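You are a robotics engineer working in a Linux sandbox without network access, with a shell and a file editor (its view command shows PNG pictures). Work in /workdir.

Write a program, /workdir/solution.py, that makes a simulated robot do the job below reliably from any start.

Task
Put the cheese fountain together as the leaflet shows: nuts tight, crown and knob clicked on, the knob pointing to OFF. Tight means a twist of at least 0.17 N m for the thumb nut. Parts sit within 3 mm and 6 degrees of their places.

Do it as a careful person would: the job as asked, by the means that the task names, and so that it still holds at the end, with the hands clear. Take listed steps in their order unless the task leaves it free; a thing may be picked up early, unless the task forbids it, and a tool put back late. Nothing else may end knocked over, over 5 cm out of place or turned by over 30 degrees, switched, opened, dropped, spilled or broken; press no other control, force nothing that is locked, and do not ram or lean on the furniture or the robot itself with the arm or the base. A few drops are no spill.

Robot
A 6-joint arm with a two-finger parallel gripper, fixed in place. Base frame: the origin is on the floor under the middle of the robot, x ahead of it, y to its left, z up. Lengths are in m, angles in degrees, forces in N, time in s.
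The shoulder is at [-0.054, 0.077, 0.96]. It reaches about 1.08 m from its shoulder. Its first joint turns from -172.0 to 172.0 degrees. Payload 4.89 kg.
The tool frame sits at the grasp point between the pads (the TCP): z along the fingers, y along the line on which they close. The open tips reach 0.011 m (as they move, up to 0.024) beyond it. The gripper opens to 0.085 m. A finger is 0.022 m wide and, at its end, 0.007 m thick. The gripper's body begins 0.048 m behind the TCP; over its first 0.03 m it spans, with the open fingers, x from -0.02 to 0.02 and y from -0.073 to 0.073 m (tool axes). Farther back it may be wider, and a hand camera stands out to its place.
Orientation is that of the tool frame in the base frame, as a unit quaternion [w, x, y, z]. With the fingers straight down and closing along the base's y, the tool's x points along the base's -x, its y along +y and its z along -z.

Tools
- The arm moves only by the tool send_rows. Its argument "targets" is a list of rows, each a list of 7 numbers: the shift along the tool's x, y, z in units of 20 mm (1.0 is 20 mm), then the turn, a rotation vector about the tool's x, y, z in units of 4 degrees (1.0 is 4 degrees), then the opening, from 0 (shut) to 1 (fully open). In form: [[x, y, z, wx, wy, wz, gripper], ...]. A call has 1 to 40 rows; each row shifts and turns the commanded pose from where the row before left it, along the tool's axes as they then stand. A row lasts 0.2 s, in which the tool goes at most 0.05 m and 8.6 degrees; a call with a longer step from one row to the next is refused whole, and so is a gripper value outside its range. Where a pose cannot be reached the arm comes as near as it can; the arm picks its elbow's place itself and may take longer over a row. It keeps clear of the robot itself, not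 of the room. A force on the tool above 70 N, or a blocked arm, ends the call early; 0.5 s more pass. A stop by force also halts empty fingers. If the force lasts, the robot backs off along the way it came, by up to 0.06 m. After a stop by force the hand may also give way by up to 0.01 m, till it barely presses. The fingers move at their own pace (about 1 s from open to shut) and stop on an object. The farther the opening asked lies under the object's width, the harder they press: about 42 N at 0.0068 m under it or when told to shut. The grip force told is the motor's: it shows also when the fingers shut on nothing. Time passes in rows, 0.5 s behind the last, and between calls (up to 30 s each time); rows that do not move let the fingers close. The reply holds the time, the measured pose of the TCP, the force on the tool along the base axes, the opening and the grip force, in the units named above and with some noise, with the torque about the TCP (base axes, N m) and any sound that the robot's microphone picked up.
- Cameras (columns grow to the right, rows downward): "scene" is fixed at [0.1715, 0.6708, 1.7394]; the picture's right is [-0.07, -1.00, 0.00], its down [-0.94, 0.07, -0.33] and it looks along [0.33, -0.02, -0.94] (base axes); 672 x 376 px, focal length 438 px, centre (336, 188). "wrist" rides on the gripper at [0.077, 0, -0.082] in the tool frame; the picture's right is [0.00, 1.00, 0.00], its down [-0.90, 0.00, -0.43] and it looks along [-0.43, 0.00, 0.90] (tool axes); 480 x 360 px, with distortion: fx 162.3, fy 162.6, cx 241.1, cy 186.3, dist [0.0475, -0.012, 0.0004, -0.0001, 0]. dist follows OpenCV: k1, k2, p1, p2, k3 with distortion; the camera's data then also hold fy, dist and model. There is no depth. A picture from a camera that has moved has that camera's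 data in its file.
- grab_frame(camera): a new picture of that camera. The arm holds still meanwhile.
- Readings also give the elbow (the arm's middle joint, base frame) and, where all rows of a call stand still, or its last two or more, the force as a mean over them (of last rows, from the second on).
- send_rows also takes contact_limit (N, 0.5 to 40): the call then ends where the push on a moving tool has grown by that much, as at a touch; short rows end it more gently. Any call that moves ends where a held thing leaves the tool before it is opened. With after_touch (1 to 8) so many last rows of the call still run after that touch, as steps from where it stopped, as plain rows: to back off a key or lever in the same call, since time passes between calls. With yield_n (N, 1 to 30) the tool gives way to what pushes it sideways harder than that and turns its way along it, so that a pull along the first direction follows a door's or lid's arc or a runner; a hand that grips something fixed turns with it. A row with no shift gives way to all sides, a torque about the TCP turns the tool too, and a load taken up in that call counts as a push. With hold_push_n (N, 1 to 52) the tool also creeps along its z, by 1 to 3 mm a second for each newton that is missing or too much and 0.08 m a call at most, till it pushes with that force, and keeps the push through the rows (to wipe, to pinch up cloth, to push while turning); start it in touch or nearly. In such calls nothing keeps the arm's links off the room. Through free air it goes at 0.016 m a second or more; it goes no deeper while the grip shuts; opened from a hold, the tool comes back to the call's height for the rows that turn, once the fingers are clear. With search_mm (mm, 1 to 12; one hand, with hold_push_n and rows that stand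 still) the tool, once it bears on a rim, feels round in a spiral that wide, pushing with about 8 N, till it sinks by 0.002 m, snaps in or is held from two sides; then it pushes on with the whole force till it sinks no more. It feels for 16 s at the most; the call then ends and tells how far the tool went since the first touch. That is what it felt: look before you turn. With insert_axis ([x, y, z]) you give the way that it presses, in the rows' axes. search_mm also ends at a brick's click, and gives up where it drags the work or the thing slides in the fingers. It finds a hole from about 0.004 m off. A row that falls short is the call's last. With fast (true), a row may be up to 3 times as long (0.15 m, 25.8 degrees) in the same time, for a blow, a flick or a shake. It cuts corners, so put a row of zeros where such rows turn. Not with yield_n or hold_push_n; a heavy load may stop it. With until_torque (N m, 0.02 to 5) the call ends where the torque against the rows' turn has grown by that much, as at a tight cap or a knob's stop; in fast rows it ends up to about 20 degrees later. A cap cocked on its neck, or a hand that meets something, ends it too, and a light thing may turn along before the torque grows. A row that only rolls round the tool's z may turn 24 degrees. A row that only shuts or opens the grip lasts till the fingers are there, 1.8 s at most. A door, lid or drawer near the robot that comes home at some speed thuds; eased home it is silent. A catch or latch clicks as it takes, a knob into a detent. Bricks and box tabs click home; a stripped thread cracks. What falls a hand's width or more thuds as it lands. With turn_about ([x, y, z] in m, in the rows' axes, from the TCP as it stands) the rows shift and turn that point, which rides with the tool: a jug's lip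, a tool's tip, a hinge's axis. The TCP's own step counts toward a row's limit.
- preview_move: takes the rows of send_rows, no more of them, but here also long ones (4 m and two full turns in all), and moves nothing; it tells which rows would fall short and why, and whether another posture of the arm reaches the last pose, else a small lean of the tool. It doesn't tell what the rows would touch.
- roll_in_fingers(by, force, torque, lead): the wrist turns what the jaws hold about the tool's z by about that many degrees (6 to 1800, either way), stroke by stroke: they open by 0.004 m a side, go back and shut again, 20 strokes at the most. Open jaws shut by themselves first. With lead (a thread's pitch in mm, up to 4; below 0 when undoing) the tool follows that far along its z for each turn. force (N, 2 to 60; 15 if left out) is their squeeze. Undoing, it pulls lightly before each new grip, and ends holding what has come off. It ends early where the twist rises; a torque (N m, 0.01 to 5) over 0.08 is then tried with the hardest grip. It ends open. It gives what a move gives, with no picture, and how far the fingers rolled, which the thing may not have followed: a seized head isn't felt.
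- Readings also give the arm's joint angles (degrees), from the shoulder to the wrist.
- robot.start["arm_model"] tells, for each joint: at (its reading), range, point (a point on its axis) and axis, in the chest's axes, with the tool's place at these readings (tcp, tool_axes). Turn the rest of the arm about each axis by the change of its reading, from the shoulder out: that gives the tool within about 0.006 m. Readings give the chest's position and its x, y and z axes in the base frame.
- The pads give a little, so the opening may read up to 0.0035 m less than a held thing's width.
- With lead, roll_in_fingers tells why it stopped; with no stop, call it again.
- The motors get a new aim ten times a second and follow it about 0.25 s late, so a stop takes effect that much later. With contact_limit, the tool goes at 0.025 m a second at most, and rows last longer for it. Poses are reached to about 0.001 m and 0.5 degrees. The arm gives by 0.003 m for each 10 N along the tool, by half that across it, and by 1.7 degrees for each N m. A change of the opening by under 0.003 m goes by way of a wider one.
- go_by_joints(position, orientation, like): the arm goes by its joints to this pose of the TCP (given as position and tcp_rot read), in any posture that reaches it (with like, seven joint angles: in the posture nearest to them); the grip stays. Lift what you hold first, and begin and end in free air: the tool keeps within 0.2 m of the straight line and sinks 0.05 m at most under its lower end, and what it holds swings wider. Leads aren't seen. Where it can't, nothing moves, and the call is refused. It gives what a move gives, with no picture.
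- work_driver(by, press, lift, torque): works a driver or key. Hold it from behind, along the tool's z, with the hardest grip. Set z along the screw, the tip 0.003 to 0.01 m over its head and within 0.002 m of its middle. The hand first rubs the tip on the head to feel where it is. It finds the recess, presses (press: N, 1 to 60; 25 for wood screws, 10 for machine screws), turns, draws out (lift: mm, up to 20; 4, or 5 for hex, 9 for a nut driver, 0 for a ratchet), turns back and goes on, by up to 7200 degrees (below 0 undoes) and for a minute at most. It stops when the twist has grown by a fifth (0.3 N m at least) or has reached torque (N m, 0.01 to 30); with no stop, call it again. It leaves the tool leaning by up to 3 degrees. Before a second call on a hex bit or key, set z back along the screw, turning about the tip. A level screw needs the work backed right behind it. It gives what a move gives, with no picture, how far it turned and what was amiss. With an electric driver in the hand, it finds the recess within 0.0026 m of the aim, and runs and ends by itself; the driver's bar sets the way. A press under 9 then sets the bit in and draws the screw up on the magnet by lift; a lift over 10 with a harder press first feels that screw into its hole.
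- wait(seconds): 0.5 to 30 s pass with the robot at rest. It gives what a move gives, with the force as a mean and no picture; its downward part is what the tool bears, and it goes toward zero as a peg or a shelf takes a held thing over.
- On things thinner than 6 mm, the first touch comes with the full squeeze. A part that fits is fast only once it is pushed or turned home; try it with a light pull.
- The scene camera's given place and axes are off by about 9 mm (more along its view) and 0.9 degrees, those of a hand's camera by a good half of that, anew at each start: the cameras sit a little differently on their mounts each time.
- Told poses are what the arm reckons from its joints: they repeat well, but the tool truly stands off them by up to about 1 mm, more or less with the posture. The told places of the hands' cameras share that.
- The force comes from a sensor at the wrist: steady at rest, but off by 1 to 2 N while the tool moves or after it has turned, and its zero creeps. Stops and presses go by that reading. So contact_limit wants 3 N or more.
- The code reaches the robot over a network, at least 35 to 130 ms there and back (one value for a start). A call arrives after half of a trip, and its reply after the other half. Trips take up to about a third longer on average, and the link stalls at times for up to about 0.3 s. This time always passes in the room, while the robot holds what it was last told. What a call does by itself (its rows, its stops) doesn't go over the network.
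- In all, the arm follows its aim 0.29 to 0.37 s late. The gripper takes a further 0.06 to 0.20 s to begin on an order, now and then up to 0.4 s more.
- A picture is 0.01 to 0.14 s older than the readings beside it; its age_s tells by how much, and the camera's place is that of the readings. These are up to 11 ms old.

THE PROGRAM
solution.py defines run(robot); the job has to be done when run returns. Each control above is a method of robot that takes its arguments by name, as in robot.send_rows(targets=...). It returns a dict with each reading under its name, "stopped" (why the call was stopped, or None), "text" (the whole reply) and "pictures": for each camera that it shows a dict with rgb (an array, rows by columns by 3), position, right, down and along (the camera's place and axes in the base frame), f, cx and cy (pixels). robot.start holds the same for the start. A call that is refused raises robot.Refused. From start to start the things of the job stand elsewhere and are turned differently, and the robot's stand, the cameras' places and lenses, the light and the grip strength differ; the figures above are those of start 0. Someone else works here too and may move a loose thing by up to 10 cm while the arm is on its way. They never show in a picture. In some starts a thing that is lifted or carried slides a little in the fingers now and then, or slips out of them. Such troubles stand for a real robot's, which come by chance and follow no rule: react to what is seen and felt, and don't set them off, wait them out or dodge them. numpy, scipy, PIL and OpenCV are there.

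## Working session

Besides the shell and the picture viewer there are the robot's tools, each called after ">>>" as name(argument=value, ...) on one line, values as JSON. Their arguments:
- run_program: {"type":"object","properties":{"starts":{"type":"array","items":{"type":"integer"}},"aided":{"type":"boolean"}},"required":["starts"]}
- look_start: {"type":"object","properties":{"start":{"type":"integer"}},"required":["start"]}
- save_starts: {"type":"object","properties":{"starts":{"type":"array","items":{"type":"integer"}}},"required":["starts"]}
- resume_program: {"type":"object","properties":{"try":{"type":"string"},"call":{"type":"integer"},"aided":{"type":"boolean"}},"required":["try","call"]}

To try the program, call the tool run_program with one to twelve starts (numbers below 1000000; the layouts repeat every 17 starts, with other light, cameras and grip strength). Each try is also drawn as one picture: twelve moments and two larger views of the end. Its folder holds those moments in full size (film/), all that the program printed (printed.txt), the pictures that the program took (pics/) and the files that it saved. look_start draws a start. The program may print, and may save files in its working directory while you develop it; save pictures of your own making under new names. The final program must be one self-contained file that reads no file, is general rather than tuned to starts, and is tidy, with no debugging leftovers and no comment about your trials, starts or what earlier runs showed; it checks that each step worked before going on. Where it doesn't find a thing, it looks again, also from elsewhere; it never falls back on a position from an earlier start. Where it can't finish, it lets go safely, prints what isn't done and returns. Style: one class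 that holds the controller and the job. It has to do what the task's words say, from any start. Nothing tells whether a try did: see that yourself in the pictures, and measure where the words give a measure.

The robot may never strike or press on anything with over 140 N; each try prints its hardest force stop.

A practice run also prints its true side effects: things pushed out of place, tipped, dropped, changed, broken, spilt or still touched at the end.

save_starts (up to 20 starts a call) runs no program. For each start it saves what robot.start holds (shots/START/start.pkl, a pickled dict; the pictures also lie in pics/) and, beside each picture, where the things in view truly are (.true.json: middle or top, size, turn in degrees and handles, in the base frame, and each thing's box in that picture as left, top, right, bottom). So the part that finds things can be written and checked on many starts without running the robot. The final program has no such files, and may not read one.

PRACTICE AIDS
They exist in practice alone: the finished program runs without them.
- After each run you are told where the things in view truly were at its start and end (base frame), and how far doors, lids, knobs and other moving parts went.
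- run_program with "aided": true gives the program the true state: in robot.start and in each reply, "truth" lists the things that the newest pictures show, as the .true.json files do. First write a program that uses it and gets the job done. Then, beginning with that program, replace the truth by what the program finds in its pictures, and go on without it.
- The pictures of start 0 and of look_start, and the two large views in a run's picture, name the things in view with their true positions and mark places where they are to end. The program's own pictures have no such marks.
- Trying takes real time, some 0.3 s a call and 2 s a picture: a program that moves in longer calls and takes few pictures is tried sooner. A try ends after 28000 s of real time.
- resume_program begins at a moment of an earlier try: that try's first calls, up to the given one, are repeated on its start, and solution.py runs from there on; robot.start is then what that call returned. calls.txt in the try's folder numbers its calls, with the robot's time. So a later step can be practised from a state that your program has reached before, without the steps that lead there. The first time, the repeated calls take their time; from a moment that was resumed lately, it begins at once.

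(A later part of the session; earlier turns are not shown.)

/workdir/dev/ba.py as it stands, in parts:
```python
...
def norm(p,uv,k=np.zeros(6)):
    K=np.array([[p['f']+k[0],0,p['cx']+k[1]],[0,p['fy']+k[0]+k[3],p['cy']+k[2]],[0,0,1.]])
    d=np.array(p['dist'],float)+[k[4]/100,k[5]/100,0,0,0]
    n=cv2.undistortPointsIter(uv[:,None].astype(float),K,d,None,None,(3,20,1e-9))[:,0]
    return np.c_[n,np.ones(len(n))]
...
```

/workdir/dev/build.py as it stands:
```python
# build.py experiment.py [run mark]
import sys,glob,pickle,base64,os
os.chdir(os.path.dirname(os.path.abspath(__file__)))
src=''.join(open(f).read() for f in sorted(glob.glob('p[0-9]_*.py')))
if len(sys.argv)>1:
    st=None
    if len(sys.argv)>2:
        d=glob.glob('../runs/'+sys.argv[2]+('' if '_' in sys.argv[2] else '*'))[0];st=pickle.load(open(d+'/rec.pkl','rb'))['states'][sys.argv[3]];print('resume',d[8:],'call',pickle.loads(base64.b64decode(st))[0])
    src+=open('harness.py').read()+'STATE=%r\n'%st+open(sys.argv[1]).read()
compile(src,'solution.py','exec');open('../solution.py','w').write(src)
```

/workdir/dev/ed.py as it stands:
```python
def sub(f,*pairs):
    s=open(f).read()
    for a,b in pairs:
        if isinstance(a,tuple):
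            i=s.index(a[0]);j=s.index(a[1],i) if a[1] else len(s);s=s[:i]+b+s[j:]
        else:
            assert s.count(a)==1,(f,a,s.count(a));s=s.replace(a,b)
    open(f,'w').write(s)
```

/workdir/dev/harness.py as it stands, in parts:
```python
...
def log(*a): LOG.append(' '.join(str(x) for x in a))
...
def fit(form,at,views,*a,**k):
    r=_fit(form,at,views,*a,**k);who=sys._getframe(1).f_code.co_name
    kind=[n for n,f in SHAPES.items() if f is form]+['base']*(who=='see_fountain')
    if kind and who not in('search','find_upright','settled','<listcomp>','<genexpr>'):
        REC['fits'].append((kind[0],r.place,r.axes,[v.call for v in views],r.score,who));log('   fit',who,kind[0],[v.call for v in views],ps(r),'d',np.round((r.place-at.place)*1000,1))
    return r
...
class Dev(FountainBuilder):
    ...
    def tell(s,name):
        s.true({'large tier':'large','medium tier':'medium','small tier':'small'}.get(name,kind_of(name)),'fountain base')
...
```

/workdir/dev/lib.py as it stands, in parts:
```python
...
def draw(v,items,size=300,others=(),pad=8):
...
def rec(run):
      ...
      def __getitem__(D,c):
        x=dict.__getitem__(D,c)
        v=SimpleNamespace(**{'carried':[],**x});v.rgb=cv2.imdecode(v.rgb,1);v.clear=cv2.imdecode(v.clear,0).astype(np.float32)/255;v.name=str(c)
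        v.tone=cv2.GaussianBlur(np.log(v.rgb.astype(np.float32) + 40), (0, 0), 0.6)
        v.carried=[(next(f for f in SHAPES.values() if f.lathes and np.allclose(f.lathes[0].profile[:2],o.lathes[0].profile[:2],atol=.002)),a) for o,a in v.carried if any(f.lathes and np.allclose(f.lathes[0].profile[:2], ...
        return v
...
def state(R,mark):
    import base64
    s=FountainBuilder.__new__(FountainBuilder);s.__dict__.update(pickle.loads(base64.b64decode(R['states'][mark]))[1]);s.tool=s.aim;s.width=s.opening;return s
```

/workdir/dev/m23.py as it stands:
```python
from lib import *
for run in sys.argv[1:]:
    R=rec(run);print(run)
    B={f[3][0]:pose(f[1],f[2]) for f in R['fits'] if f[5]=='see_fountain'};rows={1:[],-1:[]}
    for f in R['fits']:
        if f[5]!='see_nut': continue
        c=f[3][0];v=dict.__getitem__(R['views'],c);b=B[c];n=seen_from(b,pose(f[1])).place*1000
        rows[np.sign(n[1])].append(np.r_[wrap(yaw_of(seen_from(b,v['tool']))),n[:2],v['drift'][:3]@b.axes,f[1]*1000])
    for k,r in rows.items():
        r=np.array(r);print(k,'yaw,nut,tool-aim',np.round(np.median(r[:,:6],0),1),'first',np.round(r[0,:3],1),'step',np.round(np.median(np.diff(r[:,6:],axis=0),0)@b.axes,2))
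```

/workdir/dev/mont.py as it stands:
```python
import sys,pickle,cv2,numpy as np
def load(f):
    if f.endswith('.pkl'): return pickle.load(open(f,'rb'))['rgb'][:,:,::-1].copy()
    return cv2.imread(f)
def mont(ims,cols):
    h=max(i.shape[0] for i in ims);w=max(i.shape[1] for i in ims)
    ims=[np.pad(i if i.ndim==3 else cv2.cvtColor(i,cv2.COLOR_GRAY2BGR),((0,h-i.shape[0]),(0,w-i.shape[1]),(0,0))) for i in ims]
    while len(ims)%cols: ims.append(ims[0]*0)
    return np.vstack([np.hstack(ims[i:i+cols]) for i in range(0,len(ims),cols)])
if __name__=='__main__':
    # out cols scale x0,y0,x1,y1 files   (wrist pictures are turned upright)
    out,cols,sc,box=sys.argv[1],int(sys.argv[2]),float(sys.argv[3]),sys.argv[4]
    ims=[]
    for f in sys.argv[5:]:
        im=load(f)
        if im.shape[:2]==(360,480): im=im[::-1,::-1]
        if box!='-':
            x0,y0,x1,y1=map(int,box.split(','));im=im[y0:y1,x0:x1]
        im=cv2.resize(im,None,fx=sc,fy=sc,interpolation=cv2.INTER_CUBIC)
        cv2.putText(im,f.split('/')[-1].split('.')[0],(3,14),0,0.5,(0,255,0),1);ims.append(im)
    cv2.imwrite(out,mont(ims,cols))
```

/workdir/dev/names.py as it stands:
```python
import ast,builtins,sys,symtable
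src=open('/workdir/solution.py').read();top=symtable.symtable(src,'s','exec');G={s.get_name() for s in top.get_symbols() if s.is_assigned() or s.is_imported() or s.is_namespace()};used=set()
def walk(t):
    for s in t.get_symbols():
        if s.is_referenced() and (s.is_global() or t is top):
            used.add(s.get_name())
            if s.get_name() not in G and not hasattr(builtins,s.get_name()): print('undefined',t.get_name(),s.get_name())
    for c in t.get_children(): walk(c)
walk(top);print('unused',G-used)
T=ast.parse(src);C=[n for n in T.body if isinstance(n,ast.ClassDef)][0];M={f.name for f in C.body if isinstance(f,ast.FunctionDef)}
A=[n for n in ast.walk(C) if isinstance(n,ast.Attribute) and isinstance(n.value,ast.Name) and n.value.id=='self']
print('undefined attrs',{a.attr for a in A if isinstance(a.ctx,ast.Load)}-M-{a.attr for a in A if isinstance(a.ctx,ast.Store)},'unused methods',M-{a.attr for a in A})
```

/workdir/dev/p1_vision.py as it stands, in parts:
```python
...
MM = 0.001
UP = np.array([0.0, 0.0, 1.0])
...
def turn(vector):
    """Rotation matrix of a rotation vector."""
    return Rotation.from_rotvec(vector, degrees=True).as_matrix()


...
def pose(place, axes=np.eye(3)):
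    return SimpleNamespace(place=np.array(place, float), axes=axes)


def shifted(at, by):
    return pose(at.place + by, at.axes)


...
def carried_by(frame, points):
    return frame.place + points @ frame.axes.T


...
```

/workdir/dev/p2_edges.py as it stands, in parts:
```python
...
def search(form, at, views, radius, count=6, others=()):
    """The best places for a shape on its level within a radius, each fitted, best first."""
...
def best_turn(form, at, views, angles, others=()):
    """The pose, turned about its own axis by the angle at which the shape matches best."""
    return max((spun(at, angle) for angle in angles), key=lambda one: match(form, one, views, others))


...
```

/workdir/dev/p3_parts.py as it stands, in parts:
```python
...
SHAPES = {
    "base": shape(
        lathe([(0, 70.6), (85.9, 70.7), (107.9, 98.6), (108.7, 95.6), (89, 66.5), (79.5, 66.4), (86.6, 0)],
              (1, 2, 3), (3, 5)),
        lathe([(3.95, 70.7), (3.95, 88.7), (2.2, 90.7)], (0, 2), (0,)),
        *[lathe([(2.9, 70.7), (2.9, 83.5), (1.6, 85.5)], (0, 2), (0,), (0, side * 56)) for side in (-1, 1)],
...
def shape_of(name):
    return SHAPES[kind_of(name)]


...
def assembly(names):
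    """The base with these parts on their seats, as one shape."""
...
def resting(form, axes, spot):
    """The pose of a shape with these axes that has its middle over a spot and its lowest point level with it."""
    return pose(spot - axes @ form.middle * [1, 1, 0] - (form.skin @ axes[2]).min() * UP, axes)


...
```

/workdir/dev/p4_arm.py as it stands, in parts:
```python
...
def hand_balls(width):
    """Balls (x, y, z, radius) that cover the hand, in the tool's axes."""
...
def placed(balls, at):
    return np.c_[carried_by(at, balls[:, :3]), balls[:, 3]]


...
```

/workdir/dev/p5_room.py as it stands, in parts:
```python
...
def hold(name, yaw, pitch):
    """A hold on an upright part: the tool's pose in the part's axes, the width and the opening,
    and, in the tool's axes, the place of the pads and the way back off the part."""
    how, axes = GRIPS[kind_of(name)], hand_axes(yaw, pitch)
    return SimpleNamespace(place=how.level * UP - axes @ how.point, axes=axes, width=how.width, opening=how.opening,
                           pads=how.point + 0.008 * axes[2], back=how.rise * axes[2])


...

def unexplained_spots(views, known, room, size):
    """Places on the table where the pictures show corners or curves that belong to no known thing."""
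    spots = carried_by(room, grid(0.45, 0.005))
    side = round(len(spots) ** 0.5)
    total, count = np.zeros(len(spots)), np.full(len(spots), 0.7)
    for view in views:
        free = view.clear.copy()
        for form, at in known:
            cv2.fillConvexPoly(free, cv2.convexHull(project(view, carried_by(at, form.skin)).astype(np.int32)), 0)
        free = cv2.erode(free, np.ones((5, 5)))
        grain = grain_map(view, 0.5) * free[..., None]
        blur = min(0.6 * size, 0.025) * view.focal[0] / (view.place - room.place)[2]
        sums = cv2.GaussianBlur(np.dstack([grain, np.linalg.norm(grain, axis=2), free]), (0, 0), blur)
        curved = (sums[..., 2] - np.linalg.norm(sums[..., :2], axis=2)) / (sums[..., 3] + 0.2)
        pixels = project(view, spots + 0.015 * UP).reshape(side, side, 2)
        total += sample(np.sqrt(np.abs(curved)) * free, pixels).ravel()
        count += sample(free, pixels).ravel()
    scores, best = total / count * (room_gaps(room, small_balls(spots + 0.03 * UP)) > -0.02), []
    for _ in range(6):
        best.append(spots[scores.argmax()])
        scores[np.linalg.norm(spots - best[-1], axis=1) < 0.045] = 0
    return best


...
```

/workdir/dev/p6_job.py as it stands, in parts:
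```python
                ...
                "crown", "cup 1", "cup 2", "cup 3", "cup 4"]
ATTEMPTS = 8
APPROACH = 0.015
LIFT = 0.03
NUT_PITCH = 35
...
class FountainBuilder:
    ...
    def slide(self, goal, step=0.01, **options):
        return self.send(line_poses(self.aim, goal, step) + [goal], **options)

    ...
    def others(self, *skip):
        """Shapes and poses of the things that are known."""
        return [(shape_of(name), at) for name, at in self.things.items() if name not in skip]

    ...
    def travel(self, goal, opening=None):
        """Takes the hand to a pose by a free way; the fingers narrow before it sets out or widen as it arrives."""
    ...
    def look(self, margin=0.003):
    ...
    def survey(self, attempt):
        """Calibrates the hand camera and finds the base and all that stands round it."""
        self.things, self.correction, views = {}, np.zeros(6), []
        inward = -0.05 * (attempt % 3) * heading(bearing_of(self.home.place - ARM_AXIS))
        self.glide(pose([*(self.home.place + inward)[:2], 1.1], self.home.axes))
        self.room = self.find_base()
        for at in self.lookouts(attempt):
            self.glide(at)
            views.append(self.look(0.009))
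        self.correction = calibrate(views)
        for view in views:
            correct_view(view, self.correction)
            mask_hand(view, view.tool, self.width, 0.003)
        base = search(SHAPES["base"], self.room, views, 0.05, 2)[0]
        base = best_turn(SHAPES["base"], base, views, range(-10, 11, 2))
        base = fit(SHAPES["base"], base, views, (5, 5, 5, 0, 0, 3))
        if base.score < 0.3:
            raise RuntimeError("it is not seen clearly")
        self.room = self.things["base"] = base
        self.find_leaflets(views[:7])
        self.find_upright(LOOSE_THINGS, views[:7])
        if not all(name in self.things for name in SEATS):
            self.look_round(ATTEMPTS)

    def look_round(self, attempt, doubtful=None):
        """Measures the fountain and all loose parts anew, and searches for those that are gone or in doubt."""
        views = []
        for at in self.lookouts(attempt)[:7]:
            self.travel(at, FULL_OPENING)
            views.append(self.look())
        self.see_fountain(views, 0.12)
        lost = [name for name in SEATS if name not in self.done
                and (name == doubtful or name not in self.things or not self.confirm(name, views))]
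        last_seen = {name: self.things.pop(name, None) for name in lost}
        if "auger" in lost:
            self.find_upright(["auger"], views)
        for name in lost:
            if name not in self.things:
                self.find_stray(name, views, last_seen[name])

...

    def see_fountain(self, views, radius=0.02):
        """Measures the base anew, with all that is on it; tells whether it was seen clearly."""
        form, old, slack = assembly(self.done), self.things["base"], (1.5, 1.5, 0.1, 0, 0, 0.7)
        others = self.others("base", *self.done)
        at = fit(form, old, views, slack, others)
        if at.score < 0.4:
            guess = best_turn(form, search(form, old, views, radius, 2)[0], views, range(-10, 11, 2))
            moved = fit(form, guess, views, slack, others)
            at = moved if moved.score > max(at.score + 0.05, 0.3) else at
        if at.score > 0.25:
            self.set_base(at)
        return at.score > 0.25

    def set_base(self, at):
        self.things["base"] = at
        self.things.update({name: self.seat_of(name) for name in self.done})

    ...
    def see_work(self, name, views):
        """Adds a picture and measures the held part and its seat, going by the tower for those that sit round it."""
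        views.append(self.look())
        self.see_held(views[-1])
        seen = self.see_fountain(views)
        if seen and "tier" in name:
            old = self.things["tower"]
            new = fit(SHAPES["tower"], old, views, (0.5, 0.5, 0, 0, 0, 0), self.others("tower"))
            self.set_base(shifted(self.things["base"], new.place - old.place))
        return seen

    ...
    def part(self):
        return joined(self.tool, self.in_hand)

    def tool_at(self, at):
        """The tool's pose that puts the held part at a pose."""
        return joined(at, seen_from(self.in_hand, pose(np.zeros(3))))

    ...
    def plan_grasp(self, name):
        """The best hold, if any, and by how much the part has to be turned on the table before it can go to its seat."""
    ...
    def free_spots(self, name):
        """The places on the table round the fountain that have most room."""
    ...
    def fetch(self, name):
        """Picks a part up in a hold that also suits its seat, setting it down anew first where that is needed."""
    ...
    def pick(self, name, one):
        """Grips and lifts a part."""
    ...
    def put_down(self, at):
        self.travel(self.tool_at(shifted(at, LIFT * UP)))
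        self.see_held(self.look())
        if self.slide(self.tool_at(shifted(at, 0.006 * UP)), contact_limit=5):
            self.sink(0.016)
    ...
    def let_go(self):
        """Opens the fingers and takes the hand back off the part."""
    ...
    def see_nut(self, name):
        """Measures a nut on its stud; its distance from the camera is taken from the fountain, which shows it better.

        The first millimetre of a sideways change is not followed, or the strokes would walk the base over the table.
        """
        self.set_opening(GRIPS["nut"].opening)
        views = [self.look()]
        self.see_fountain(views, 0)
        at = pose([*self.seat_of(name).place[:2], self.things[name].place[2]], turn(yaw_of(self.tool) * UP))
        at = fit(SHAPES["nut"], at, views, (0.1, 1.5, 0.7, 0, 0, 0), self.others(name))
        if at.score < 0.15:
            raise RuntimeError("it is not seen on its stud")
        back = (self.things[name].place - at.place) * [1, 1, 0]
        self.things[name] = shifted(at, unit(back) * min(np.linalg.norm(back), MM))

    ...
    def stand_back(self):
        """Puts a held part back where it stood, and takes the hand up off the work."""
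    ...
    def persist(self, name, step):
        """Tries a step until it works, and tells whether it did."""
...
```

```bash
cd /workdir/dev; W=150 ./L 020_start2 'MARK before tower' 'ERROR' | grep -v '^ fit confirm' | sed 's/<mount//; s/<persist//g; s/<build//' | head -36; for d in ../runs/020*; do echo $(basename $d) $(./L $(basename $d) 'MARK before knob' | grep 'fit see_fountain' | grep -o ' s0\.[0-9]*'); done
```

```text
== MARK before tower 37
#38 99s travel<pick 20 [743.7 687.5 954.2] F [-0.1,0.8,-1.5] T [0.0,-0.16,0.02] w57.1 g0 
#40 102s slide<pick 8 {'cl': 4} [742.2 687.6 904.6] F [0.1,-0.9,-0.6] T [0.1,-0.05,0.11] w57.1 g0 
#42 104s set_opening<pick 2 [742.2 687.6 904.7] F [0.19,-0.57,-0.42] T [0.06,-0.02,0.08] w36.7 g22 
#43 106s slide<pick 7 {'cl': 10} [742.5 687.2 934.3] F [-0.2,0.1,-1.8] T [-0.01,0.01,-0.03] w36.7 g23 
 fit see_held tower [44] [751.7 688.6 771.1] t[-0. -0.1] y-235.4 s0.54 d [-0.1 -0.1 -0.2]
 fit see_held tower [44] [751.8 688.6 771.1] t[-0.1 -0.1] y-235.4 s0.54 d [-0. -0.1 -0.2]
 fit see_held tower [44] [751.8 688.6 771.2] t[-0.2 -0.1] y-235.4 s0.54 d [-3.6 -0.8 -0.2]
 fit see_held tower [44] [751.7 688.6 770.9] t[0.2 -0.] y-235.4 s0.55 d [2.1 0.2 1.]
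 fit see_held tower [44] [751.6 688.5 770.3] t[0.8 0.2] y-235.4 s0.52 d [1.1 -0. 0.1]
#45 109s travel<carry 6 [700. 700.7 934.2] F [-0.7,-0.1,-0.7] T [-0.06,0.05,-0.06] w36.7 g23 
#46 115s travel<carry 24 [490.9 767. 1167.9] F [-1.9,-1.2,2.1] T [-0.33,-0.35,-0.39] w36.7 g23 
 fit see_held tower [47] [486.6 775.3 1005.2] t[0.3 -0.1] y-132.7 s0.56 d [-1. -0.1 0.5]
 fit see_held tower [47] [486.6 775.3 1005.4] t[0.4 -0.2] y-132.7 s0.57 d [-1. -0.1 0.7]
 fit see_held tower [47] [486.6 775.3 1005.6] t[0.5 -0.4] y-132.7 s0.56 d [-0.2 -2.1 -0.7]
 fit see_held tower [47] [486.6 775.3 1005.3] t[0.3 -0.1] y-132.7 s0.56 d [-2.4 3.3 0.5]
 fit see_held tower [47] [486.6 775.3 1005.] t[0.2 0.3] y-132.7 s0.56 d [-2.7 3.9 -0.1]
 fit see_fountain base [47] [487.9 775.4 742.] t[-0. -0.] y47.3 s0.28 d [0.1 0.2 -0.]
 fit see_fountain base [47] [487.8 775.5 742.] t[-0. -0.] y51.3 s0.35 d [-0.1 0.2 -0.]
#48 118s slide<bring 5 {'cl': 5} [492. 768.1 1157.1] F [-0.4,0.8,-2.0] T [-0.09,-0.03,0.0] w36.7 g23 
#49 125s slide<bring 20 {'cl': 5} [492.2 767.9 996.2] F [0.3,0.0,-2.2] T [0.02,0.03,0.03] w36.7 g23 
 fit see_held tower [50] [487.8 775.7 833.5] t[0.2 -0.] y-128.8 s0.56 d [0. 0.4 0.]
 fit see_held tower [50] [487.8 775.7 833.5] t[0.2 -0.] y-128.8 s0.56 d [0. 0.4 0.]
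 fit see_held tower [50] [487.9 775.7 833.2] t[0. 0.3] y-128.8 s0.56 d [-0.2 1. 1.1]
 fit see_held tower [50] [487.8 775.7 833.6] t[0.3 -0.1] y-128.8 s0.56 d [1.6 -2.8 0.1]
 fit see_held tower [50] [487.8 775.7 833.8] t[0.4 -0.3] y-128.8 s0.55 d [2.6 -4.7 0.]
 fit see_fountain base [47,50] [487.9 774.8 742.] t[-0. -0.] y51.2 s0.57 d [0.1 -0.7 -0.]
#51 127s slide<bring 2 {'cl': 5} [492.2 767.2 994.7] F [-0.4,0.3,-2.5] T [0.0,-0.02,-0.02] w36.7 g23 
#52 129s sink<insert 14 {'cl': 6} [492.1 766.9 990.5] F [0.5,0.6,0.6] T [0.03,0.07,0.05] w36.7 g22 row 6: CONTACT 
#53 130s insert 1 [492. 766.9 990.5] F [0.6,-0.1,0.1] T [0.09,0.07,0.02] w36.7 g23 
#54 131s sink<insert 12 {'cl': 6} [492. 766.8 990.5] F [0.3,0.0,0.5] T [0.08,0.02,-0.01] w36.7 g23 row 4: CONTACT 
#55 132s insert 1 [491.7 766.9 991.7] F [0.4,-0.4,-1.5] T [-0.02,0.02,0.02] w36.7 g23 
 fit see_held tower [56] [487.1 774.9 829.5] t[0.3 -0.1] y-128.9 s0.56 d [-0.2 0.2 0.5]
 fit see_held tower [56] [487.1 774.9 829.5] t[0.3 -0.1] y-128.9 s0.56 d [-0.2 0.2 0.5]
 fit see_held tower [56] [487.1 774.8 829.3] t[0.2 0.1] y-128.9 s0.57 d [-1.2 2.1 0.2]
 fit see_held tower [56] [487.1 774.9 829.5] t[0.3 -0.1] y-128.9 s0.56 d [2.1 -4.4 0.5]
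020_start10 s0.47 s0.49
020_start11 s0.47 s0.47
020_start2 s0.42 s0.54
020_start4 s0.25 s0.25 s0.46 s0.38 s0.36 s0.41
020_start5 s0.39 s0.39 s0.43
020_start9 s0.43 s0.44
```

```bash
cd /workdir/dev && export OMP_NUM_THREADS=1; sed -i "s/if kind and who not in(/if kind and not(who=='see_held' and a[0][0]==1) and who not in('standing',/" harness.py; cat > m24.py <<'EOF'
from lib import *
ims=[]
for run,mark,n in (('020_start2','before tower',3),('020_start4','before knob',1),('020_start5','before knob',1)):
    R=rec(run);s=state(R,mark);import base64;c0=pickle.loads(base64.b64decode(R['states'][mark]))[0]
    for f in [f for f in R['fits'] if f[5]=='see_fountain' and f[3][0]>c0][:n][-2:]:
        v=R['views'][f[3][-1]];ims.append(draw(v,[(assembly(s.done),pose(f[1],f[2]))],450))
cv2.imwrite('/workdir/v/a.png',mont(ims,2))
EOF
python3 m24.py; for d in ../runs/0{19,20}*; do echo $(basename $d) $(./L $(basename $d) | grep 'THING base' | grep -o ' y[-0-9.]* s0\.[0-9]*') $(./L $(basename $d) 'MARK before auger' 'before nut 1' | grep 'fit see_fountain' | grep -o ' y[-0-9.]* s0\.[0-9]*' | head -6); done
```

```text
019_start10 y41.9 s0.47 y42.0 s0.45 y42.2 s0.46 y42.3 s0.19 y42.3 s0.19 y42.4 s0.53
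019_start20 y45.1 s0.49 y45.2 s0.45 y45.3 s0.45 y45.3 s0.20 y45.3 s0.21 y45.2 s0.48
019_start25 y45.1 s0.50 y45.2 s0.47 y45.1 s0.47 y45.1 s0.32 y45.1 s0.31 y45.1 s0.54
019_start4 y45.2 s0.47 y45.4 s0.44 y45.4 s0.44 y45.4 s0.28 y47.4 s0.32 y45.4 s0.48
019_start5 y45.9 s0.49 y46.1 s0.45 y46.3 s0.45 y45.9 s0.48 y46.1 s0.48 y45.9 s0.49 y46.0 s0.47
019_start7 y45.0 s0.49 y45.1 s0.47 y45.1 s0.48 y45.2 s0.31 y47.0 s0.34 y45.2 s0.51
020_start10 y41.8 s0.47 y42.0 s0.44 y42.2 s0.45 y42.2 s0.14 y46.2 s0.17 y42.2 s0.52
020_start11 y45.0 s0.51 y45.2 s0.46 y45.2 s0.47 y45.3 s0.28 y45.2 s0.29 y45.4 s0.51
020_start2 y47.2 s0.50 y47.3 s0.49 y47.3 s0.50 y47.3 s0.28 y51.3 s0.35 y51.2 s0.57 y47.4 s0.49
020_start4 y45.2 s0.48 y45.2 s0.42 y45.3 s0.45 y45.3 s0.28 y43.3 s0.30 y45.3 s0.48
020_start5 y46.0 s0.49 y46.0 s0.44 y46.1 s0.45 y46.2 s0.20 y46.3 s0.19 y46.3 s0.46
020_start9 y45.2 s0.53 y45.2 s0.49 y45.3 s0.50 y45.3 s0.31 y35.3 s0.31 y45.3 s0.54
```

View /workdir/v/a.png

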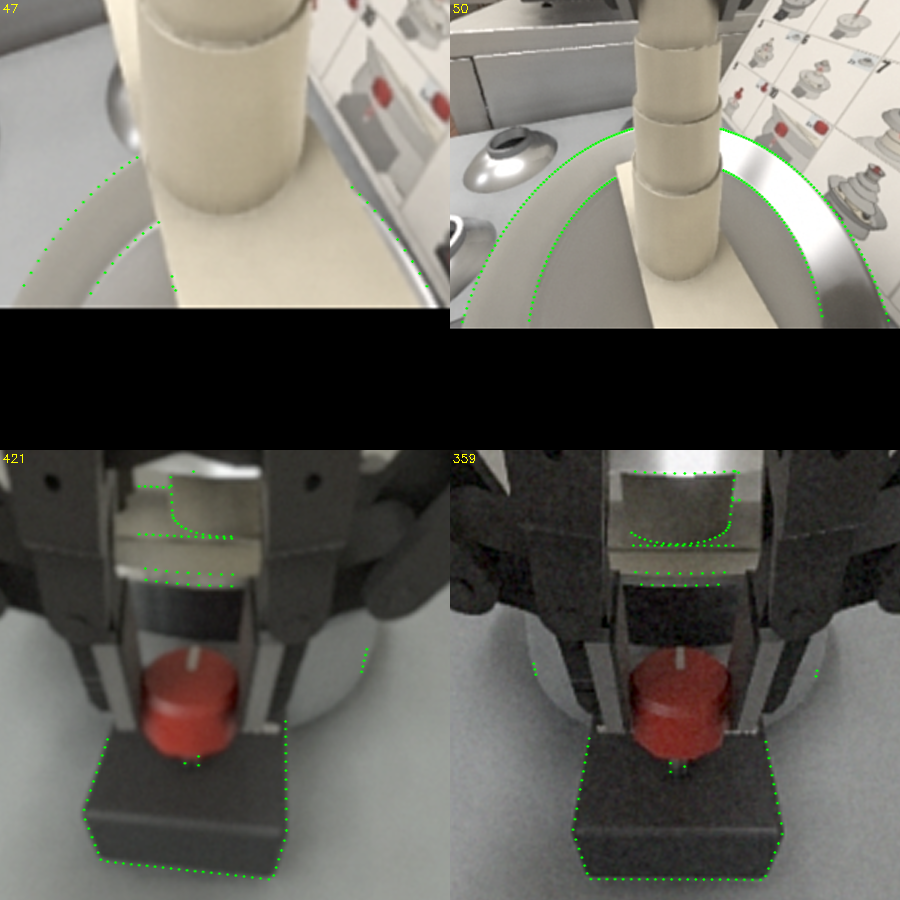

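```bash
cd /workdir/dev && export OMP_NUM_THREADS=1; cat > m25.py <<'EOF'
from lib import *
import base64
for run,nm in (('019_start7','thumb nut'),('019_start20','small'),('017_start10','bearing'),('017_start4','medium')):
    R=rec(run);print(run,{k:pickle.loads(base64.b64decode(v))[0] for k,v in R['states'].items() if 'before' in k})
    seen={}
    for c,T in R['truth'].items():
        for t in T or []:
            if nm in t['name'] and t['centre'][2]<.76: seen.setdefault((tuple(t['centre']),t['yaw']),[]).append(c)
    for k,v in seen.items(): print('  ',k,v[0],v[-1])
EOF
python3 m25.py; python3 m23.py 020_start2 020_start11 020_start5
```

```text
019_start7 {'before base': 0, 'before auger': 20, 'before tower': 38, 'before nut 1': 58, 'before nut 2': 165, 'before large tier': 331, 'before medium tier': 349, 'before small tier': 371, 'before crown': 392, 'before bearing': 413, 'before knob': 433, 'before hand': 620}
   ((0.603, 0.655, 0.751), -79.0) 2 63
   ((0.6, 0.539, 0.751), 69.0) 2 165
   ((0.514, 0.489, 0.751), 68.0) 167 196
019_start20 {'before base': 0, 'before auger': 20, 'before tower': 37, 'before nut 1': 54, 'before nut 2': 158, 'before large tier': 301, 'before medium tier': 319, 'before small tier': 339, 'before crown': 387, 'before bearing': 407, 'before knob': 426, 'before hand': 445}
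   ((0.285, 0.701, 0.755), -46.0) 2 339
   ((0.291, 0.777, 0.755), -48.0) 342 371
017_start10 {'before auger': 20, 'before tower': 38, 'before nut 1': 55, 'before nut 2': 725, 'before large tier': 1336, 'before medium tier': 1353, 'before small tier': 1370, 'before crown': 1387, 'before bearing': 1404, 'before knob': 1442}
   ((0.347, 0.601, 0.757), 82.0) 1 1406
   ((0.415, 0.548, 0.757), 83.0) 1408 1430
017_start4 {'before auger': 20, 'before tower': 36, 'before nut 1': 66, 'before nut 2': 121, 'before large tier': 1042, 'before medium tier': 1059, 'before small tier': 1097, 'before crown': 1118, 'before bearing': 1137, 'before knob': 1155}
   ((0.228, 0.828, 0.756), -36.0) 1 1061
   ((0.283, 0.818, 0.756), -37.0) 1063 1084
020_start2
1 yaw,nut,tool-aim [-71.5  -0.4  55.9  -1.2   1.8   0.4] first [-47.3  -0.4  55.7] step [-0.54  0.12 -0.25]
-1 yaw,nut,tool-aim [ 18.2   0.1 -56.1   0.3   0.3   0. ] first [ 48.1   0.1 -56.1] step [-0.09 -0.06 -0.7 ]
020_start11
1 yaw,nut,tool-aim [-90.   -0.2  56.   -1.6   0.   -0.2] first [-47.7  -0.1  55.9] step [-0.89  0.45 -0.53]
-1 yaw,nut,tool-aim [ 18.1   0.  -56.1   0.   -0.2   0. ] first [ 47.6   0.  -56. ] step [ 0.05 -0.04 -0.68]
020_start5
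1 yaw,nut,tool-aim [-111.5   -0.2   56.1   -0.1    0.     0. ] first [-47.6  -0.2  55.8] step [-0.48  0.19 -0.22]
-1 yaw,nut,tool-aim [ 18.4  -0.  -55.9   0.    0.1  -0. ] first [ 47.9   0.1 -56.1] step [-0.1  -0.11 -0.19]
```

```bash
cd /workdir/dev && export OMP_NUM_THREADS=1; python3 - <<'EOF'
from ed import sub
sub('p6_job.py',
('LIFT = 0.03','LIFT = 0.04'),
('min(np.linalg.norm(back), MM))','min(np.linalg.norm(back), 2 * MM))'),
('The first millimetre of a sideways change is not followed','A small sideways change is not followed'),
(('    def see_fountain(self','    def set_base'),'''    def see_fountain(self, views):
        """Measures the base anew, with all that is on it, and tells how well it matches."""
        at = fit(assembly(self.done), self.things["base"], views, (1.5, 1.5, 0.1, 0, 0, 0.7),
                 self.others("base", *self.done))
        if at.score > FAINT:
            self.set_base(at)
        return at.score

'''),
('''        seen = self.see_fountain(views)
''','''        seen = self.see_fountain(views) > FAINT
'''),
('self.see_fountain(views, 0)\n','self.see_fountain(views)\n'),
('''        self.see_fountain(views, 0.12)
''','''        if self.see_fountain(views) < 0.35:
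            self.set_base(fountain_near(assembly(self.done), self.things["base"], views, 0.12))
'''),
(('        base = search(SHAPES["base"], self.room','        self.find_leaflets'),'''        self.room = self.things["base"] = fountain_near(SHAPES["base"], self.room, views, 0.05)
'''),
('ATTEMPTS = 8\n','ATTEMPTS = 8\nFAINT = 0.18\n'),
)
sub('p5_room.py',('def unexplained_spots(','''def fountain_near(form, at, views, radius):
    """The fountain's pose, searched for within a radius."""
    at = best_turn(form, search(form, at, views, radius, 2)[0], views, range(-30, 31, 2))
    at = fit(form, at, views, (5, 5, 5, 0, 0, 3))
    if at.score < 0.28:
        raise RuntimeError("the fountain is not seen clearly")
    return at


def unexplained_spots('''))
EOF
python3 names.py; for d in ../runs/0{19,20}*; do ./L $(basename $d) | grep -E 'fit see_fountain base \[([0-9]+,){6}' | grep -o ' s0\.[0-9]*'; done | sort | uniq -c | tr '\n' ' '
cat > x10.py <<'EOF'
def tip(s,name,angle,axis=1,spot=None,pitch=None):
    "lay a part over on purpose"
    one=s.plan_grasp(name)[0];s.pick(name,one)
    spot=s.free_spots(name)[0] if spot is None else carried_by(s.room,np.array(spot))
    at=resting(shape_of(name),turn(angle*s.tool.axes[:,1])@s.part().axes,spot+0.004*UP)
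    b=placed(hand_balls(one.opening),s.tool_at(at));low=(b[:,2]-b[:,3]).min()-s.room.place[2]
    at=shifted(at,max(0,0.012-low)*UP)
    s.travel(s.tool_at(shifted(at,0.05*UP)));s.slide(s.tool_at(at),contact_limit=5);s.hold.back=-0.04*UP;s.let_go();s.stand_back();log('TIPPED',name);del s.things[name]
def right(s,name):
    def step(attempt):
        s.stand_back();s.look_round(attempt,name);s.fetch(name);s.put_down(s.stood);s.look()
    r=s.persist(name,step);log('RIGHTED',name,r);s.tell(name);s.stand_back()
def experiment(s):
    s.persist('base',s.survey)
    for name,angle in PLAN:
        try: tip(s,name,angle)
        except RuntimeError as e: log('TIPFAIL',name,e);s.stand_back();continue
        right(s,name)
PLAN=[('nut 1',80),('bearing',80),('knob',80),('crown',80),('small tier',110),('auger',85),('tower',88),('medium tier',120),('large tier',125)]
EOF
python3 build.py x10.py
```

```text
unused {'run'}
undefined attrs set() unused methods {'__init__', 'build'}
      2  s0.36       3  s0.46       7  s0.47      10  s0.48      13  s0.49       6  s0.51       2  s0.52 
```

>>> run_program(starts=[5,9], aided=true)

```text
start 5: the program ran to its end; ended at 1964 s after 799 calls; force stops 0; side effects: none; picture: runs/021_start5/film.png
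truly, at the start (base frame, m): fountain base middle [0.43, 0.64, 0.789], turned -44.0 degrees; auger middle [0.641, 0.481, 0.839], turned -46.0 degrees; fountain tower middle [0.775, 0.631, 0.824], turned 70.0 degrees; large fountain tier middle [0.331, 0.835, 0.758], turned -45.0 degrees; medium fountain tier middle [0.135, 0.677, 0.756], turned 43.0 degrees; small fountain tier middle [0.245, 0.605, 0.755], turned -45.0 degrees; auger bearing middle [0.558, 0.411, 0.757], turned 126.0 degrees; thumb nut middle [0.364, 0.444, 0.751], turned -11.0 degrees; thumb nut middle [0.611, 0.578, 0.751], turned 146.0 degrees; fountain crown middle [0.522, 0.502, 0.753], turned -27.0 degrees; heat knob middle [0.472, 0.3, 0.749], turned -40.0 degrees; mini oven timer dial middle [-0.061, 0.899, 1.03], turned to 0.0 degrees (shut 0.0, open 270.0); mini oven temperature dial middle [-0.061, 0.899, 1.166], turned to 0.0 degrees (shut 0.0, open 270.0)
truly, at the end (base frame, m): fountain base middle [0.43, 0.644, 0.789], turned -42.0 degrees; auger middle [0.474, 0.446, 0.753], turned -18.0 degrees; fountain tower middle [0.407, 0.49, 0.766], turned 135.0 degrees; large fountain tier middle [0.339, 0.836, 0.758], turned -45.0 degrees; medium fountain tier middle [0.139, 0.681, 0.756], turned 43.0 degrees; small fountain tier middle [0.249, 0.606, 0.755], turned -45.0 degrees; auger bearing middle [0.56, 0.407, 0.757], turned 134.0 degrees; thumb nut middle [0.487, 0.39, 0.751], turned 107.0 degrees; thumb nut middle [0.611, 0.578, 0.751], turned 146.0 degrees; fountain crown middle [0.529, 0.497, 0.753], turned -26.0 degrees; fountain leaflet middle [0.557, 0.874, 0.873], turned -45.0 degrees; mini oven timer dial middle [-0.061, 0.899, 1.03], turned to 0.0 degrees (shut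 0.0, open 270.0)
truly, parts that move: mini oven timer dial turns from 0 (shut) to 270 (open) degrees: 0 at the start, 0 to 0 on the way, 0 at the end; mini oven temperature dial turns from 0 (shut) to 270 (open) degrees: 0 at the start, 0 to 0 on the way, 0 at the end
auger the fingers missed it
auger the fingers missed it
auger the fingers missed it
auger it is not where it was
auger the fingers missed it
auger the fingers missed it
auger the fingers missed it
auger the fingers missed it
tower it is nowhere to be seen
tower it is nowhere to be seen
tower it is nowhere to be seen
tower it is nowhere to be seen
tower it is nowhere to be seen
tower it is nowhere to be seen
tower it is nowhere to be seen
tower it is nowhere to be seen

start 9: the program ran to its end; ended at 1396 s after 526 calls; force stops 0; side effects: none; picture: runs/021_start9/film.png
truly, at the start (base frame, m): fountain base middle [0.465, 0.67, 0.789], turned -45.0 degrees; auger middle [0.665, 0.483, 0.839], turned -48.0 degrees; fountain tower middle [0.694, 0.619, 0.824], turned -79.0 degrees; large fountain tier middle [0.378, 0.887, 0.758], turned -55.0 degrees; medium fountain tier middle [0.222, 0.759, 0.756], turned -52.0 degrees; small fountain tier middle [0.267, 0.631, 0.755], turned -44.0 degrees; auger bearing middle [0.539, 0.363, 0.757], turned 5.0 degrees; thumb nut middle [0.296, 0.549, 0.751], turned -93.0 degrees; thumb nut middle [0.395, 0.475, 0.751], turned 22.0 degrees; fountain crown middle [0.578, 0.559, 0.753], turned -43.0 degrees; heat knob middle [0.536, 0.488, 0.749], turned -100.0 degrees; hot dip cup middle [0.6, 0.31, 0.774], turned 5.0 degrees; mild dip cup middle [0.665, 0.367, 0.774], turned 105.0 degrees; tasting spoon middle [0.704, 0.237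, 0.793], turned -45.0 degrees; tasting spoon middle [0.731, 0.21, 0.793], turned -45.0 degrees
truly, at the end (base frame, m): fountain base middle [0.465, 0.67, 0.789], turned -45.0 degrees; auger middle [0.659, 0.469, 0.839], turned -43.0 degrees; fountain tower middle [0.69, 0.605, 0.824], turned -79.0 degrees; large fountain tier middle [0.373, 0.873, 0.758], turned -55.0 degrees; medium fountain tier middle [0.216, 0.745, 0.756], turned -52.0 degrees; auger bearing middle [0.532, 0.396, 0.757], turned 19.0 degrees; thumb nut middle [0.47, 0.581, 0.752], turned 154.0 degrees; thumb nut middle [0.379, 0.458, 0.751], turned 66.0 degrees; fountain crown middle [0.397, 0.477, 0.763], turned -69.0 degrees; heat knob middle [0.536, 0.488, 0.749], turned -100.0 degrees; fountain leaflet middle [0.697, 0.885, 0.873], turned -48.0 degrees
truly, parts that move: mini oven timer dial turns from 0 (shut) to 270 (open) degrees: 0 at the start, 0 to 0 on the way, 0 at the end
nut 1 the hand has no room to take it
nut 1 the hand has no room to take it
nut 1 the hand has no room to take it
nut 1 the hand has no room to take it
nut 1 the hand has no room to take it
nut 1 the hand has no room to take it
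nut 1 the hand has no room to take it
nut 1 the hand has no room to take it
```

```bash
cd /workdir/dev; for s in 5 9; do echo "-- $s"; W=140 ./L 021_start$s | grep -E '^(TIP|STRAY|RIGHT|ERROR|SLID| TRUE)' | grep -v 'fountain base' | sed -E "s/\('[^']* (s0\.[0-9]*)'/\1/; s/array//; s/ yaw [-0-9.]*//; s/ \[0\.7[0-9]*,0\.[0-9]*\]$//" | awk '!s[$0]++' | cut -c1-70 | paste -sd'|' | sed 's/|TIP/\nTIP/g' | cut -c1-900; done
```

```text
-- 5
TIPPED nut 1|STRAY nut 1 s0.45,89,([540.,435.,753.]))| TRUE thumb nut [0.54,0.435,0.752] tilt 90| TRUE thumb nut [0.611,0.578,0.751] tilt 0|RIGHT nut 1 tilt 89 w24 p47>42 t0|STRAY nut 1 s0.63,0,([472.,397.,752.]))| TRUE thumb nut [0.472,0.397,0.751] tilt 0|STRAY knob ('[527.5 334.2 741.3] t[-0. -0.] y45.0',0,([528.,334.,750.]| TRUE heat knob [0.528,0.334,0.749] tilt 0| TRUE thumb nut [0.473,0.397,0.751] tilt 0|RIGHTED nut 1 True
TIPFAIL bearing there is no free way for the hand
TIPPED knob|STRAY knob ('[285.2 707.9 741.5] t[-0. -0.] y42.5',0,([285.,708.,750.]| TRUE heat knob [0.286,0.708,0.749] tilt 0| TRUE heat knob [0.293,0.708,0.749] tilt 0|RIGHTED knob True
TIPFAIL crown there is no free way for the hand
TIPFAIL small tier there is no free way for the hand
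TIPPED auger|ERROR auger the fingers missed it| TRUE auger [0.441,0.472,0.753] tilt 90| TRUE auger rest [0.641,0.481,0.754] tilt 0|ERROR auger it is not where it was| TRUE auger bearing [0.56,0.407,0.757] tilt 0|RIGHTED auger False
TIPPED tower|STRAY tower False| TRUE fountain tower [0.407,0.49,0.766] tilt 91|STRAY nut 1 s0.53,0,([487.,390.,752.]))| TRUE thumb nut [0.487,0.39,0.751] tilt 0|ERROR tower it is nowhere to be seen|RIGHTED tower False
TIPFAIL medium tier there is no free way for the hand
TIPFAIL large tier there is no free way for the hand
-- 9
TIPPED nut 1|STRAY nut 1 s0.39,12,([579.,558.,747.]))| TRUE thumb nut [0.47,0.581,0.752] tilt 90| TRUE thumb nut [0.395,0.475,0.751] tilt 0|ERROR nut 1 the hand has no room to take it|STRAY nut 1 s0.41,12,([579.,558.,747.]))|STRAY nut 1 s0.41,12,([578.,558.,747.]))|STRAY nut 1 s0.40,42,([579.,561.,751.]))|STRAY nut 1 s0.41,39,([579.,561.,750.]))|STRAY nut 1 s0.39,42,([579.,561.,751.]))|RIGHTED nut 1 False
TIPPED bearing|STRAY bearing s0.50,63,([530.,397.,760.]))| TRUE auger bearing [0.531,0.397,0.759] tilt 63|RIGHT bearing tilt 63 w15 p9>54 t0|STRAY bearing s0.60,0,([532.,397.,758.]))| TRUE auger bearing [0.532,0.397,0.757] tilt 0| TRUE auger bearing [0.532,0.396,0.757] tilt 0|RIGHTED bearing True
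TIPFAIL knob there is no free way for the hand
TIPPED crown|STRAY nut 1 s0.51,0,([382.,461.,752.]))| TRUE thumb nut [0.382,0.462,0.751] tilt 0|STRAY nut 2 False|STRAY crown s0.54,0,([404.,494.,754.]))| TRUE fountain crown [0.404,0.494,0.753] tilt 0| TRUE fountain crown [0.397,0.477,0.763] tilt 34|RIGHTED crown True
TIPFAIL small tier there is no free way for the hand
TIPFAIL auger there is no free way for the hand
TIPFAIL tower there is no free way for the hand
TIPFAIL medium tier there is no free way for the hand
TIPFAIL large tier there is no free way for the hand
```

```bash
cd /workdir/dev && export OMP_NUM_THREADS=1; cat > m26.py <<'EOF'
from lib import *
import collections
for run in sys.argv[1:]:
    R=rec(run);last=np.zeros(6);pc=0
    for c in sorted(R['views']):
        d=dict.__getitem__(R['views'],c).get('drift')
        if d is None: continue
        if np.abs(d-last).max()>2.2:
            print(run,pc,c,np.round(d,1))
            for k in range(pc,c):
                for l in R['text'].get(k,'').split('\n'):
                    if 'stopped' in l or 'allow' in l or 'short' in l: print('    ',k,l[:260])
        last=d;pc=c
EOF
python3 m26.py 021_start5 021_start9 020_start2 020_start4 020_start5 020_start9 020_start10 020_start11 | head -50
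```

```text
021_start5 162 172 [-6.8 -2.7  7.4  0.1 -2.2 -1. ]
     163 joints allow a turn about the tool's z of: [140.0, -200.0]
     164 joints allow a turn about the tool's z of: [140.0, -200.0]
     164 stopped in row 1: the force on the tool changed by as much as was asked; the commanded pose now lies on the row's line, as far along as the tool got
     165 joints allow a turn about the tool's z of: [140.0, -200.0]
     166 joints allow a turn about the tool's z of: [140.0, -200.0]
     167 joints allow a turn about the tool's z of: [140.0, -200.0]
     168 joints allow a turn about the tool's z of: [140.0, -200.0]
     169 joints allow a turn about the tool's z of: [140.0, -200.0]
     170 joints allow a turn about the tool's z of: [140.0, -200.0]
     171 joints allow a turn about the tool's z of: [170.0, -180.0]
021_start5 172 174 [-7.6 -5.1 11.9  0.2 -2.  -0.9]
     173 joints allow a turn about the tool's z of: [180.0, -160.0]
021_start5 178 180 [-3.5 -1.1  5.4  0.2 -2.2 -1. ]
     179 joints allow a turn about the tool's z of: [100.0, -240.0]
021_start5 180 182 [-1.2 -1.3  6.1  0.4 -2.3 -1. ]
     181 joints allow a turn about the tool's z of: [160.0, -190.0]
021_start5 182 184 [-3.3  0.2  2.8  0.4 -2.1 -1.2]
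     183 joints allow a turn about the tool's z of: [180.0, -160.0]
021_start5 184 186 [ 1.2 -4.  12.8  0.2 -2.  -0.8]
     185 joints allow a turn about the tool's z of: [70.0, -280.0]
021_start5 186 188 [-1.1 -4.6 12.7  0.5 -2.1 -1.2]
     187 joints allow a turn about the tool's z of: [180.0, -160.0]
021_start5 190 192 [ 5.2  0.5  5.3  0.2 -2.3 -1. ]
     191 joints allow a turn about the tool's z of: [70.0, -280.0]
021_start5 192 194 [ 1.6  0.3  5.6  0.1 -2.  -1.1]
     193 joints allow a turn about the tool's z of: [180.0, -160.0]
021_start5 207 212 [ 5.2  0.3  0.   0.1 -2.2 -1. ]
     208 joints allow a turn about the tool's z of: [160.0, -180.0]
     209 joints allow a turn about the tool's z of: [160.0, -180.0]
     209 stopped in row 8: the force on the tool changed by as much as was asked; the commanded pose now lies on the row's line, as far along as the tool got
     210 joints allow a turn about the tool's z of: [160.0, -180.0]
     211 joints allow a turn about the tool's z of: [160.0, -180.0]
021_start5 212 216 [ 1.4 -4.4  7.   0.3 -2.  -1. ]
     213 joints allow a turn about the tool's z of: [160.0, -180.0]
     214 joints allow a turn about the tool's z of: [160.0, -180.0]
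     215 joints allow a turn about the tool's z of: [180.0, -160.0]
021_start5 225 232 [ 2.5  0.7 -9.5  0.4 -1.8 -1. ]
     226 joints allow a turn about the tool's z of: [180.0, -160.0]
     227 joints allow a turn about the tool's z of: [180.0, -160.0]
     227 stopped in row 8: the force on the tool changed by as much as was asked; the commanded pose now lies on the row's line, as far along as the tool got
     228 joints allow a turn about the tool's z of: [180.0, -160.0]
     229 joints allow a turn about the tool's z of: [180.0, -160.0]
     230 joints allow a turn about the tool's z of: [180.0, -160.0]
     231 joints allow a turn about the tool's z of: [180.0, -170.0]
021_start5 241 247 [-5.7 -8.5  8.9  0.4 -2.  -1. ]
     242 joints allow a turn about the tool's z of: [180.0, -170.0]
     242 stopped in row 7: the force on the tool changed by as much as was asked; the commanded pose now lies on the row's line, as far along as the tool got
     243 joints allow a turn about the tool's z of: [180.0, -170.0]
     244 joints allow a turn about the tool's z of: [180.0, -170.0]Traceback (most recent call last):
  File "/workdir/dev/m26.py", line 9, in <module>
    print(run,pc,c,np.round(d,1))
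    ~~~~~^^^^^^^^^^^^^^^^^^^^^^^^
BrokenPipeError: [Errno 32] Broken pipe
```

```bash
cd /workdir/dev && export OMP_NUM_THREADS=1; W=200 ./L 021_start5 '^#16[1]' '^#171' | grep -v fit; sed -i "s/if 'stopped' in l or 'allow' in l or 'short' in l/if 'stopped' in l or 'short' in l/; s/np.abs(d-last).max()>2.2/np.abs(d-last)[3:].max()>0.7/" m26.py; python3 m26.py 021_start9 020_start2 020_start4 020_start5 020_start9 020_start10 020_start11 | cut -c1-150 | head -20; python3 - <<'EOF'
from lib import *
for run in ('020_start2','020_start4','020_start5','020_start9','020_start10','020_start11','019_start4','019_start7'):
    R=rec(run);D=np.array([dict.__getitem__(R['views'],c).get('drift',np.zeros(6)) for c in sorted(R['views'])]);print(run,np.abs(D).max(0),D[-1])
EOF
```

```text
#161 400s slide<pick 8 {'cl': 10} [523.1 333.7 809.6] F [0.6,0.5,-0.5] T [-0.06,0.05,-0.02] w29.6 g32 
#163 406s travel<tip 22 [277.6 715.1 830.6] F [5.5,-9.5,16.5] T [0.01,-1.8,-1.05] w29.6 g31 
#164 406s slide<tip 9 {'cl': 5} [276.6 715.4 830.7] F [0.3,-0.7,0.0] T [0.04,-0.02,-0.09] w29.6 g32 row 1: CONTACT 
LETGO knob [-129.6 138.4 39.4]
#165 408s set_opening<let_go 1 [276.7 715.4 830.6] F [-0.05,-0.4,-0.06] T [0.01,0.01,0.0] w41.6 g0 
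#166 410s slide<let_go 8 [312.6 709. 847.1] F [-0.2,-0.5,-0.5] T [0.05,0.06,-0.05] w41.6 g0 
#167 411s set_opening<stand_back 1 [312.6 709. 847.1] F [-0.45,-0.41,-0.24] T [0.04,0.02,-0.04] w49.6 g0 
#168 414s slide<stand_back 9 {'cl': 15} [311.5 708.2 896.8] F [0.7,-0.2,0.0] T [-0.01,0.0,-0.05] w49.6 g0 
TIPPED knob
== MARK before knob 168
#169 415s set_opening<stand_back 1 [311.5 708.2 896.8] F [0.6,-0.14,-0.01] T [-0.01,0.01,-0.03] w57.6 g0 
#170 418s slide<stand_back 9 {'cl': 15} [309.5 707.7 947.] F [0.1,0.0,-0.2] T [0.03,0.05,0.02] w57.6 g0 
#171 422s travel<look_round 15 [356.5 568.3 1088.6] F [3.4,4.2,-2.1] T [-0.52,0.49,-0.01] w85.2 g0 
020_start4 147 155 [-0.5  0.2  1.   0.1 -0.  -0.3]
     149 stopped in row 13: the torque grew by the amount asked; the commanded pose is now the measured one
020_start4 167 171 [ 0.1 -0.1  0.  -0.  -0.   0.6]
     169 stopped in row 11: the torque grew by the amount asked; the commanded pose is now the measured one
020_start4 309 313 [ 0.1  0.  -0.1  0.   0.   0. ]
     311 stopped in row 3: the torque grew by the amount asked; the commanded pose is now the measured one
020_start5 131 135 [ 0.2  0.   0.  -0.1 -0.1  1.1]
     133 stopped in row 8: the torque grew by the amount asked; the commanded pose is now the measured one
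020_start11 285 289 [ 0.   0.   0.   0.   0.1 -0. ]
     287 stopped in row 6: the torque grew by the amount asked; the commanded pose is now the measured one
020_start2 [3.72 2.23 2.57 0.37 0.32 0.99] [ 1.45 -0.29  0.06 -0.03  0.02  0.53]
020_start4 [1.36 2.17 1.18 0.45 0.37 0.74] [ 0.18  0.04 -0.1   0.01  0.03 -0.09]
020_start5 [1.99 1.3  0.89 0.34 0.38 1.08] [ 0.52 -0.19  0.49 -0.03 -0.28 -0.05]
020_start9 [5.06 3.29 1.91 0.3  0.5  1.28] [ 1.58 -0.54  0.09 -0.08  0.15  0.63]
020_start10 [2.96 1.89 0.91 0.48 0.42 0.86] [ 1.1  -0.32  0.45 -0.03  0.27  0.5 ]
020_start11 [3.53 3.15 1.91 0.51 0.37 0.86] [0.28 0.81 0.18 0.24 0.02 0.66]
019_start4 [1.76 2.31 2.06 0.4  0.47 0.79] [0. 0. 0. 0. 0. 0.]
019_start7 [3.66 2.75 5.05 0.42 0.39 0.89] [0. 0. 0. 0. 0. 0.]
```

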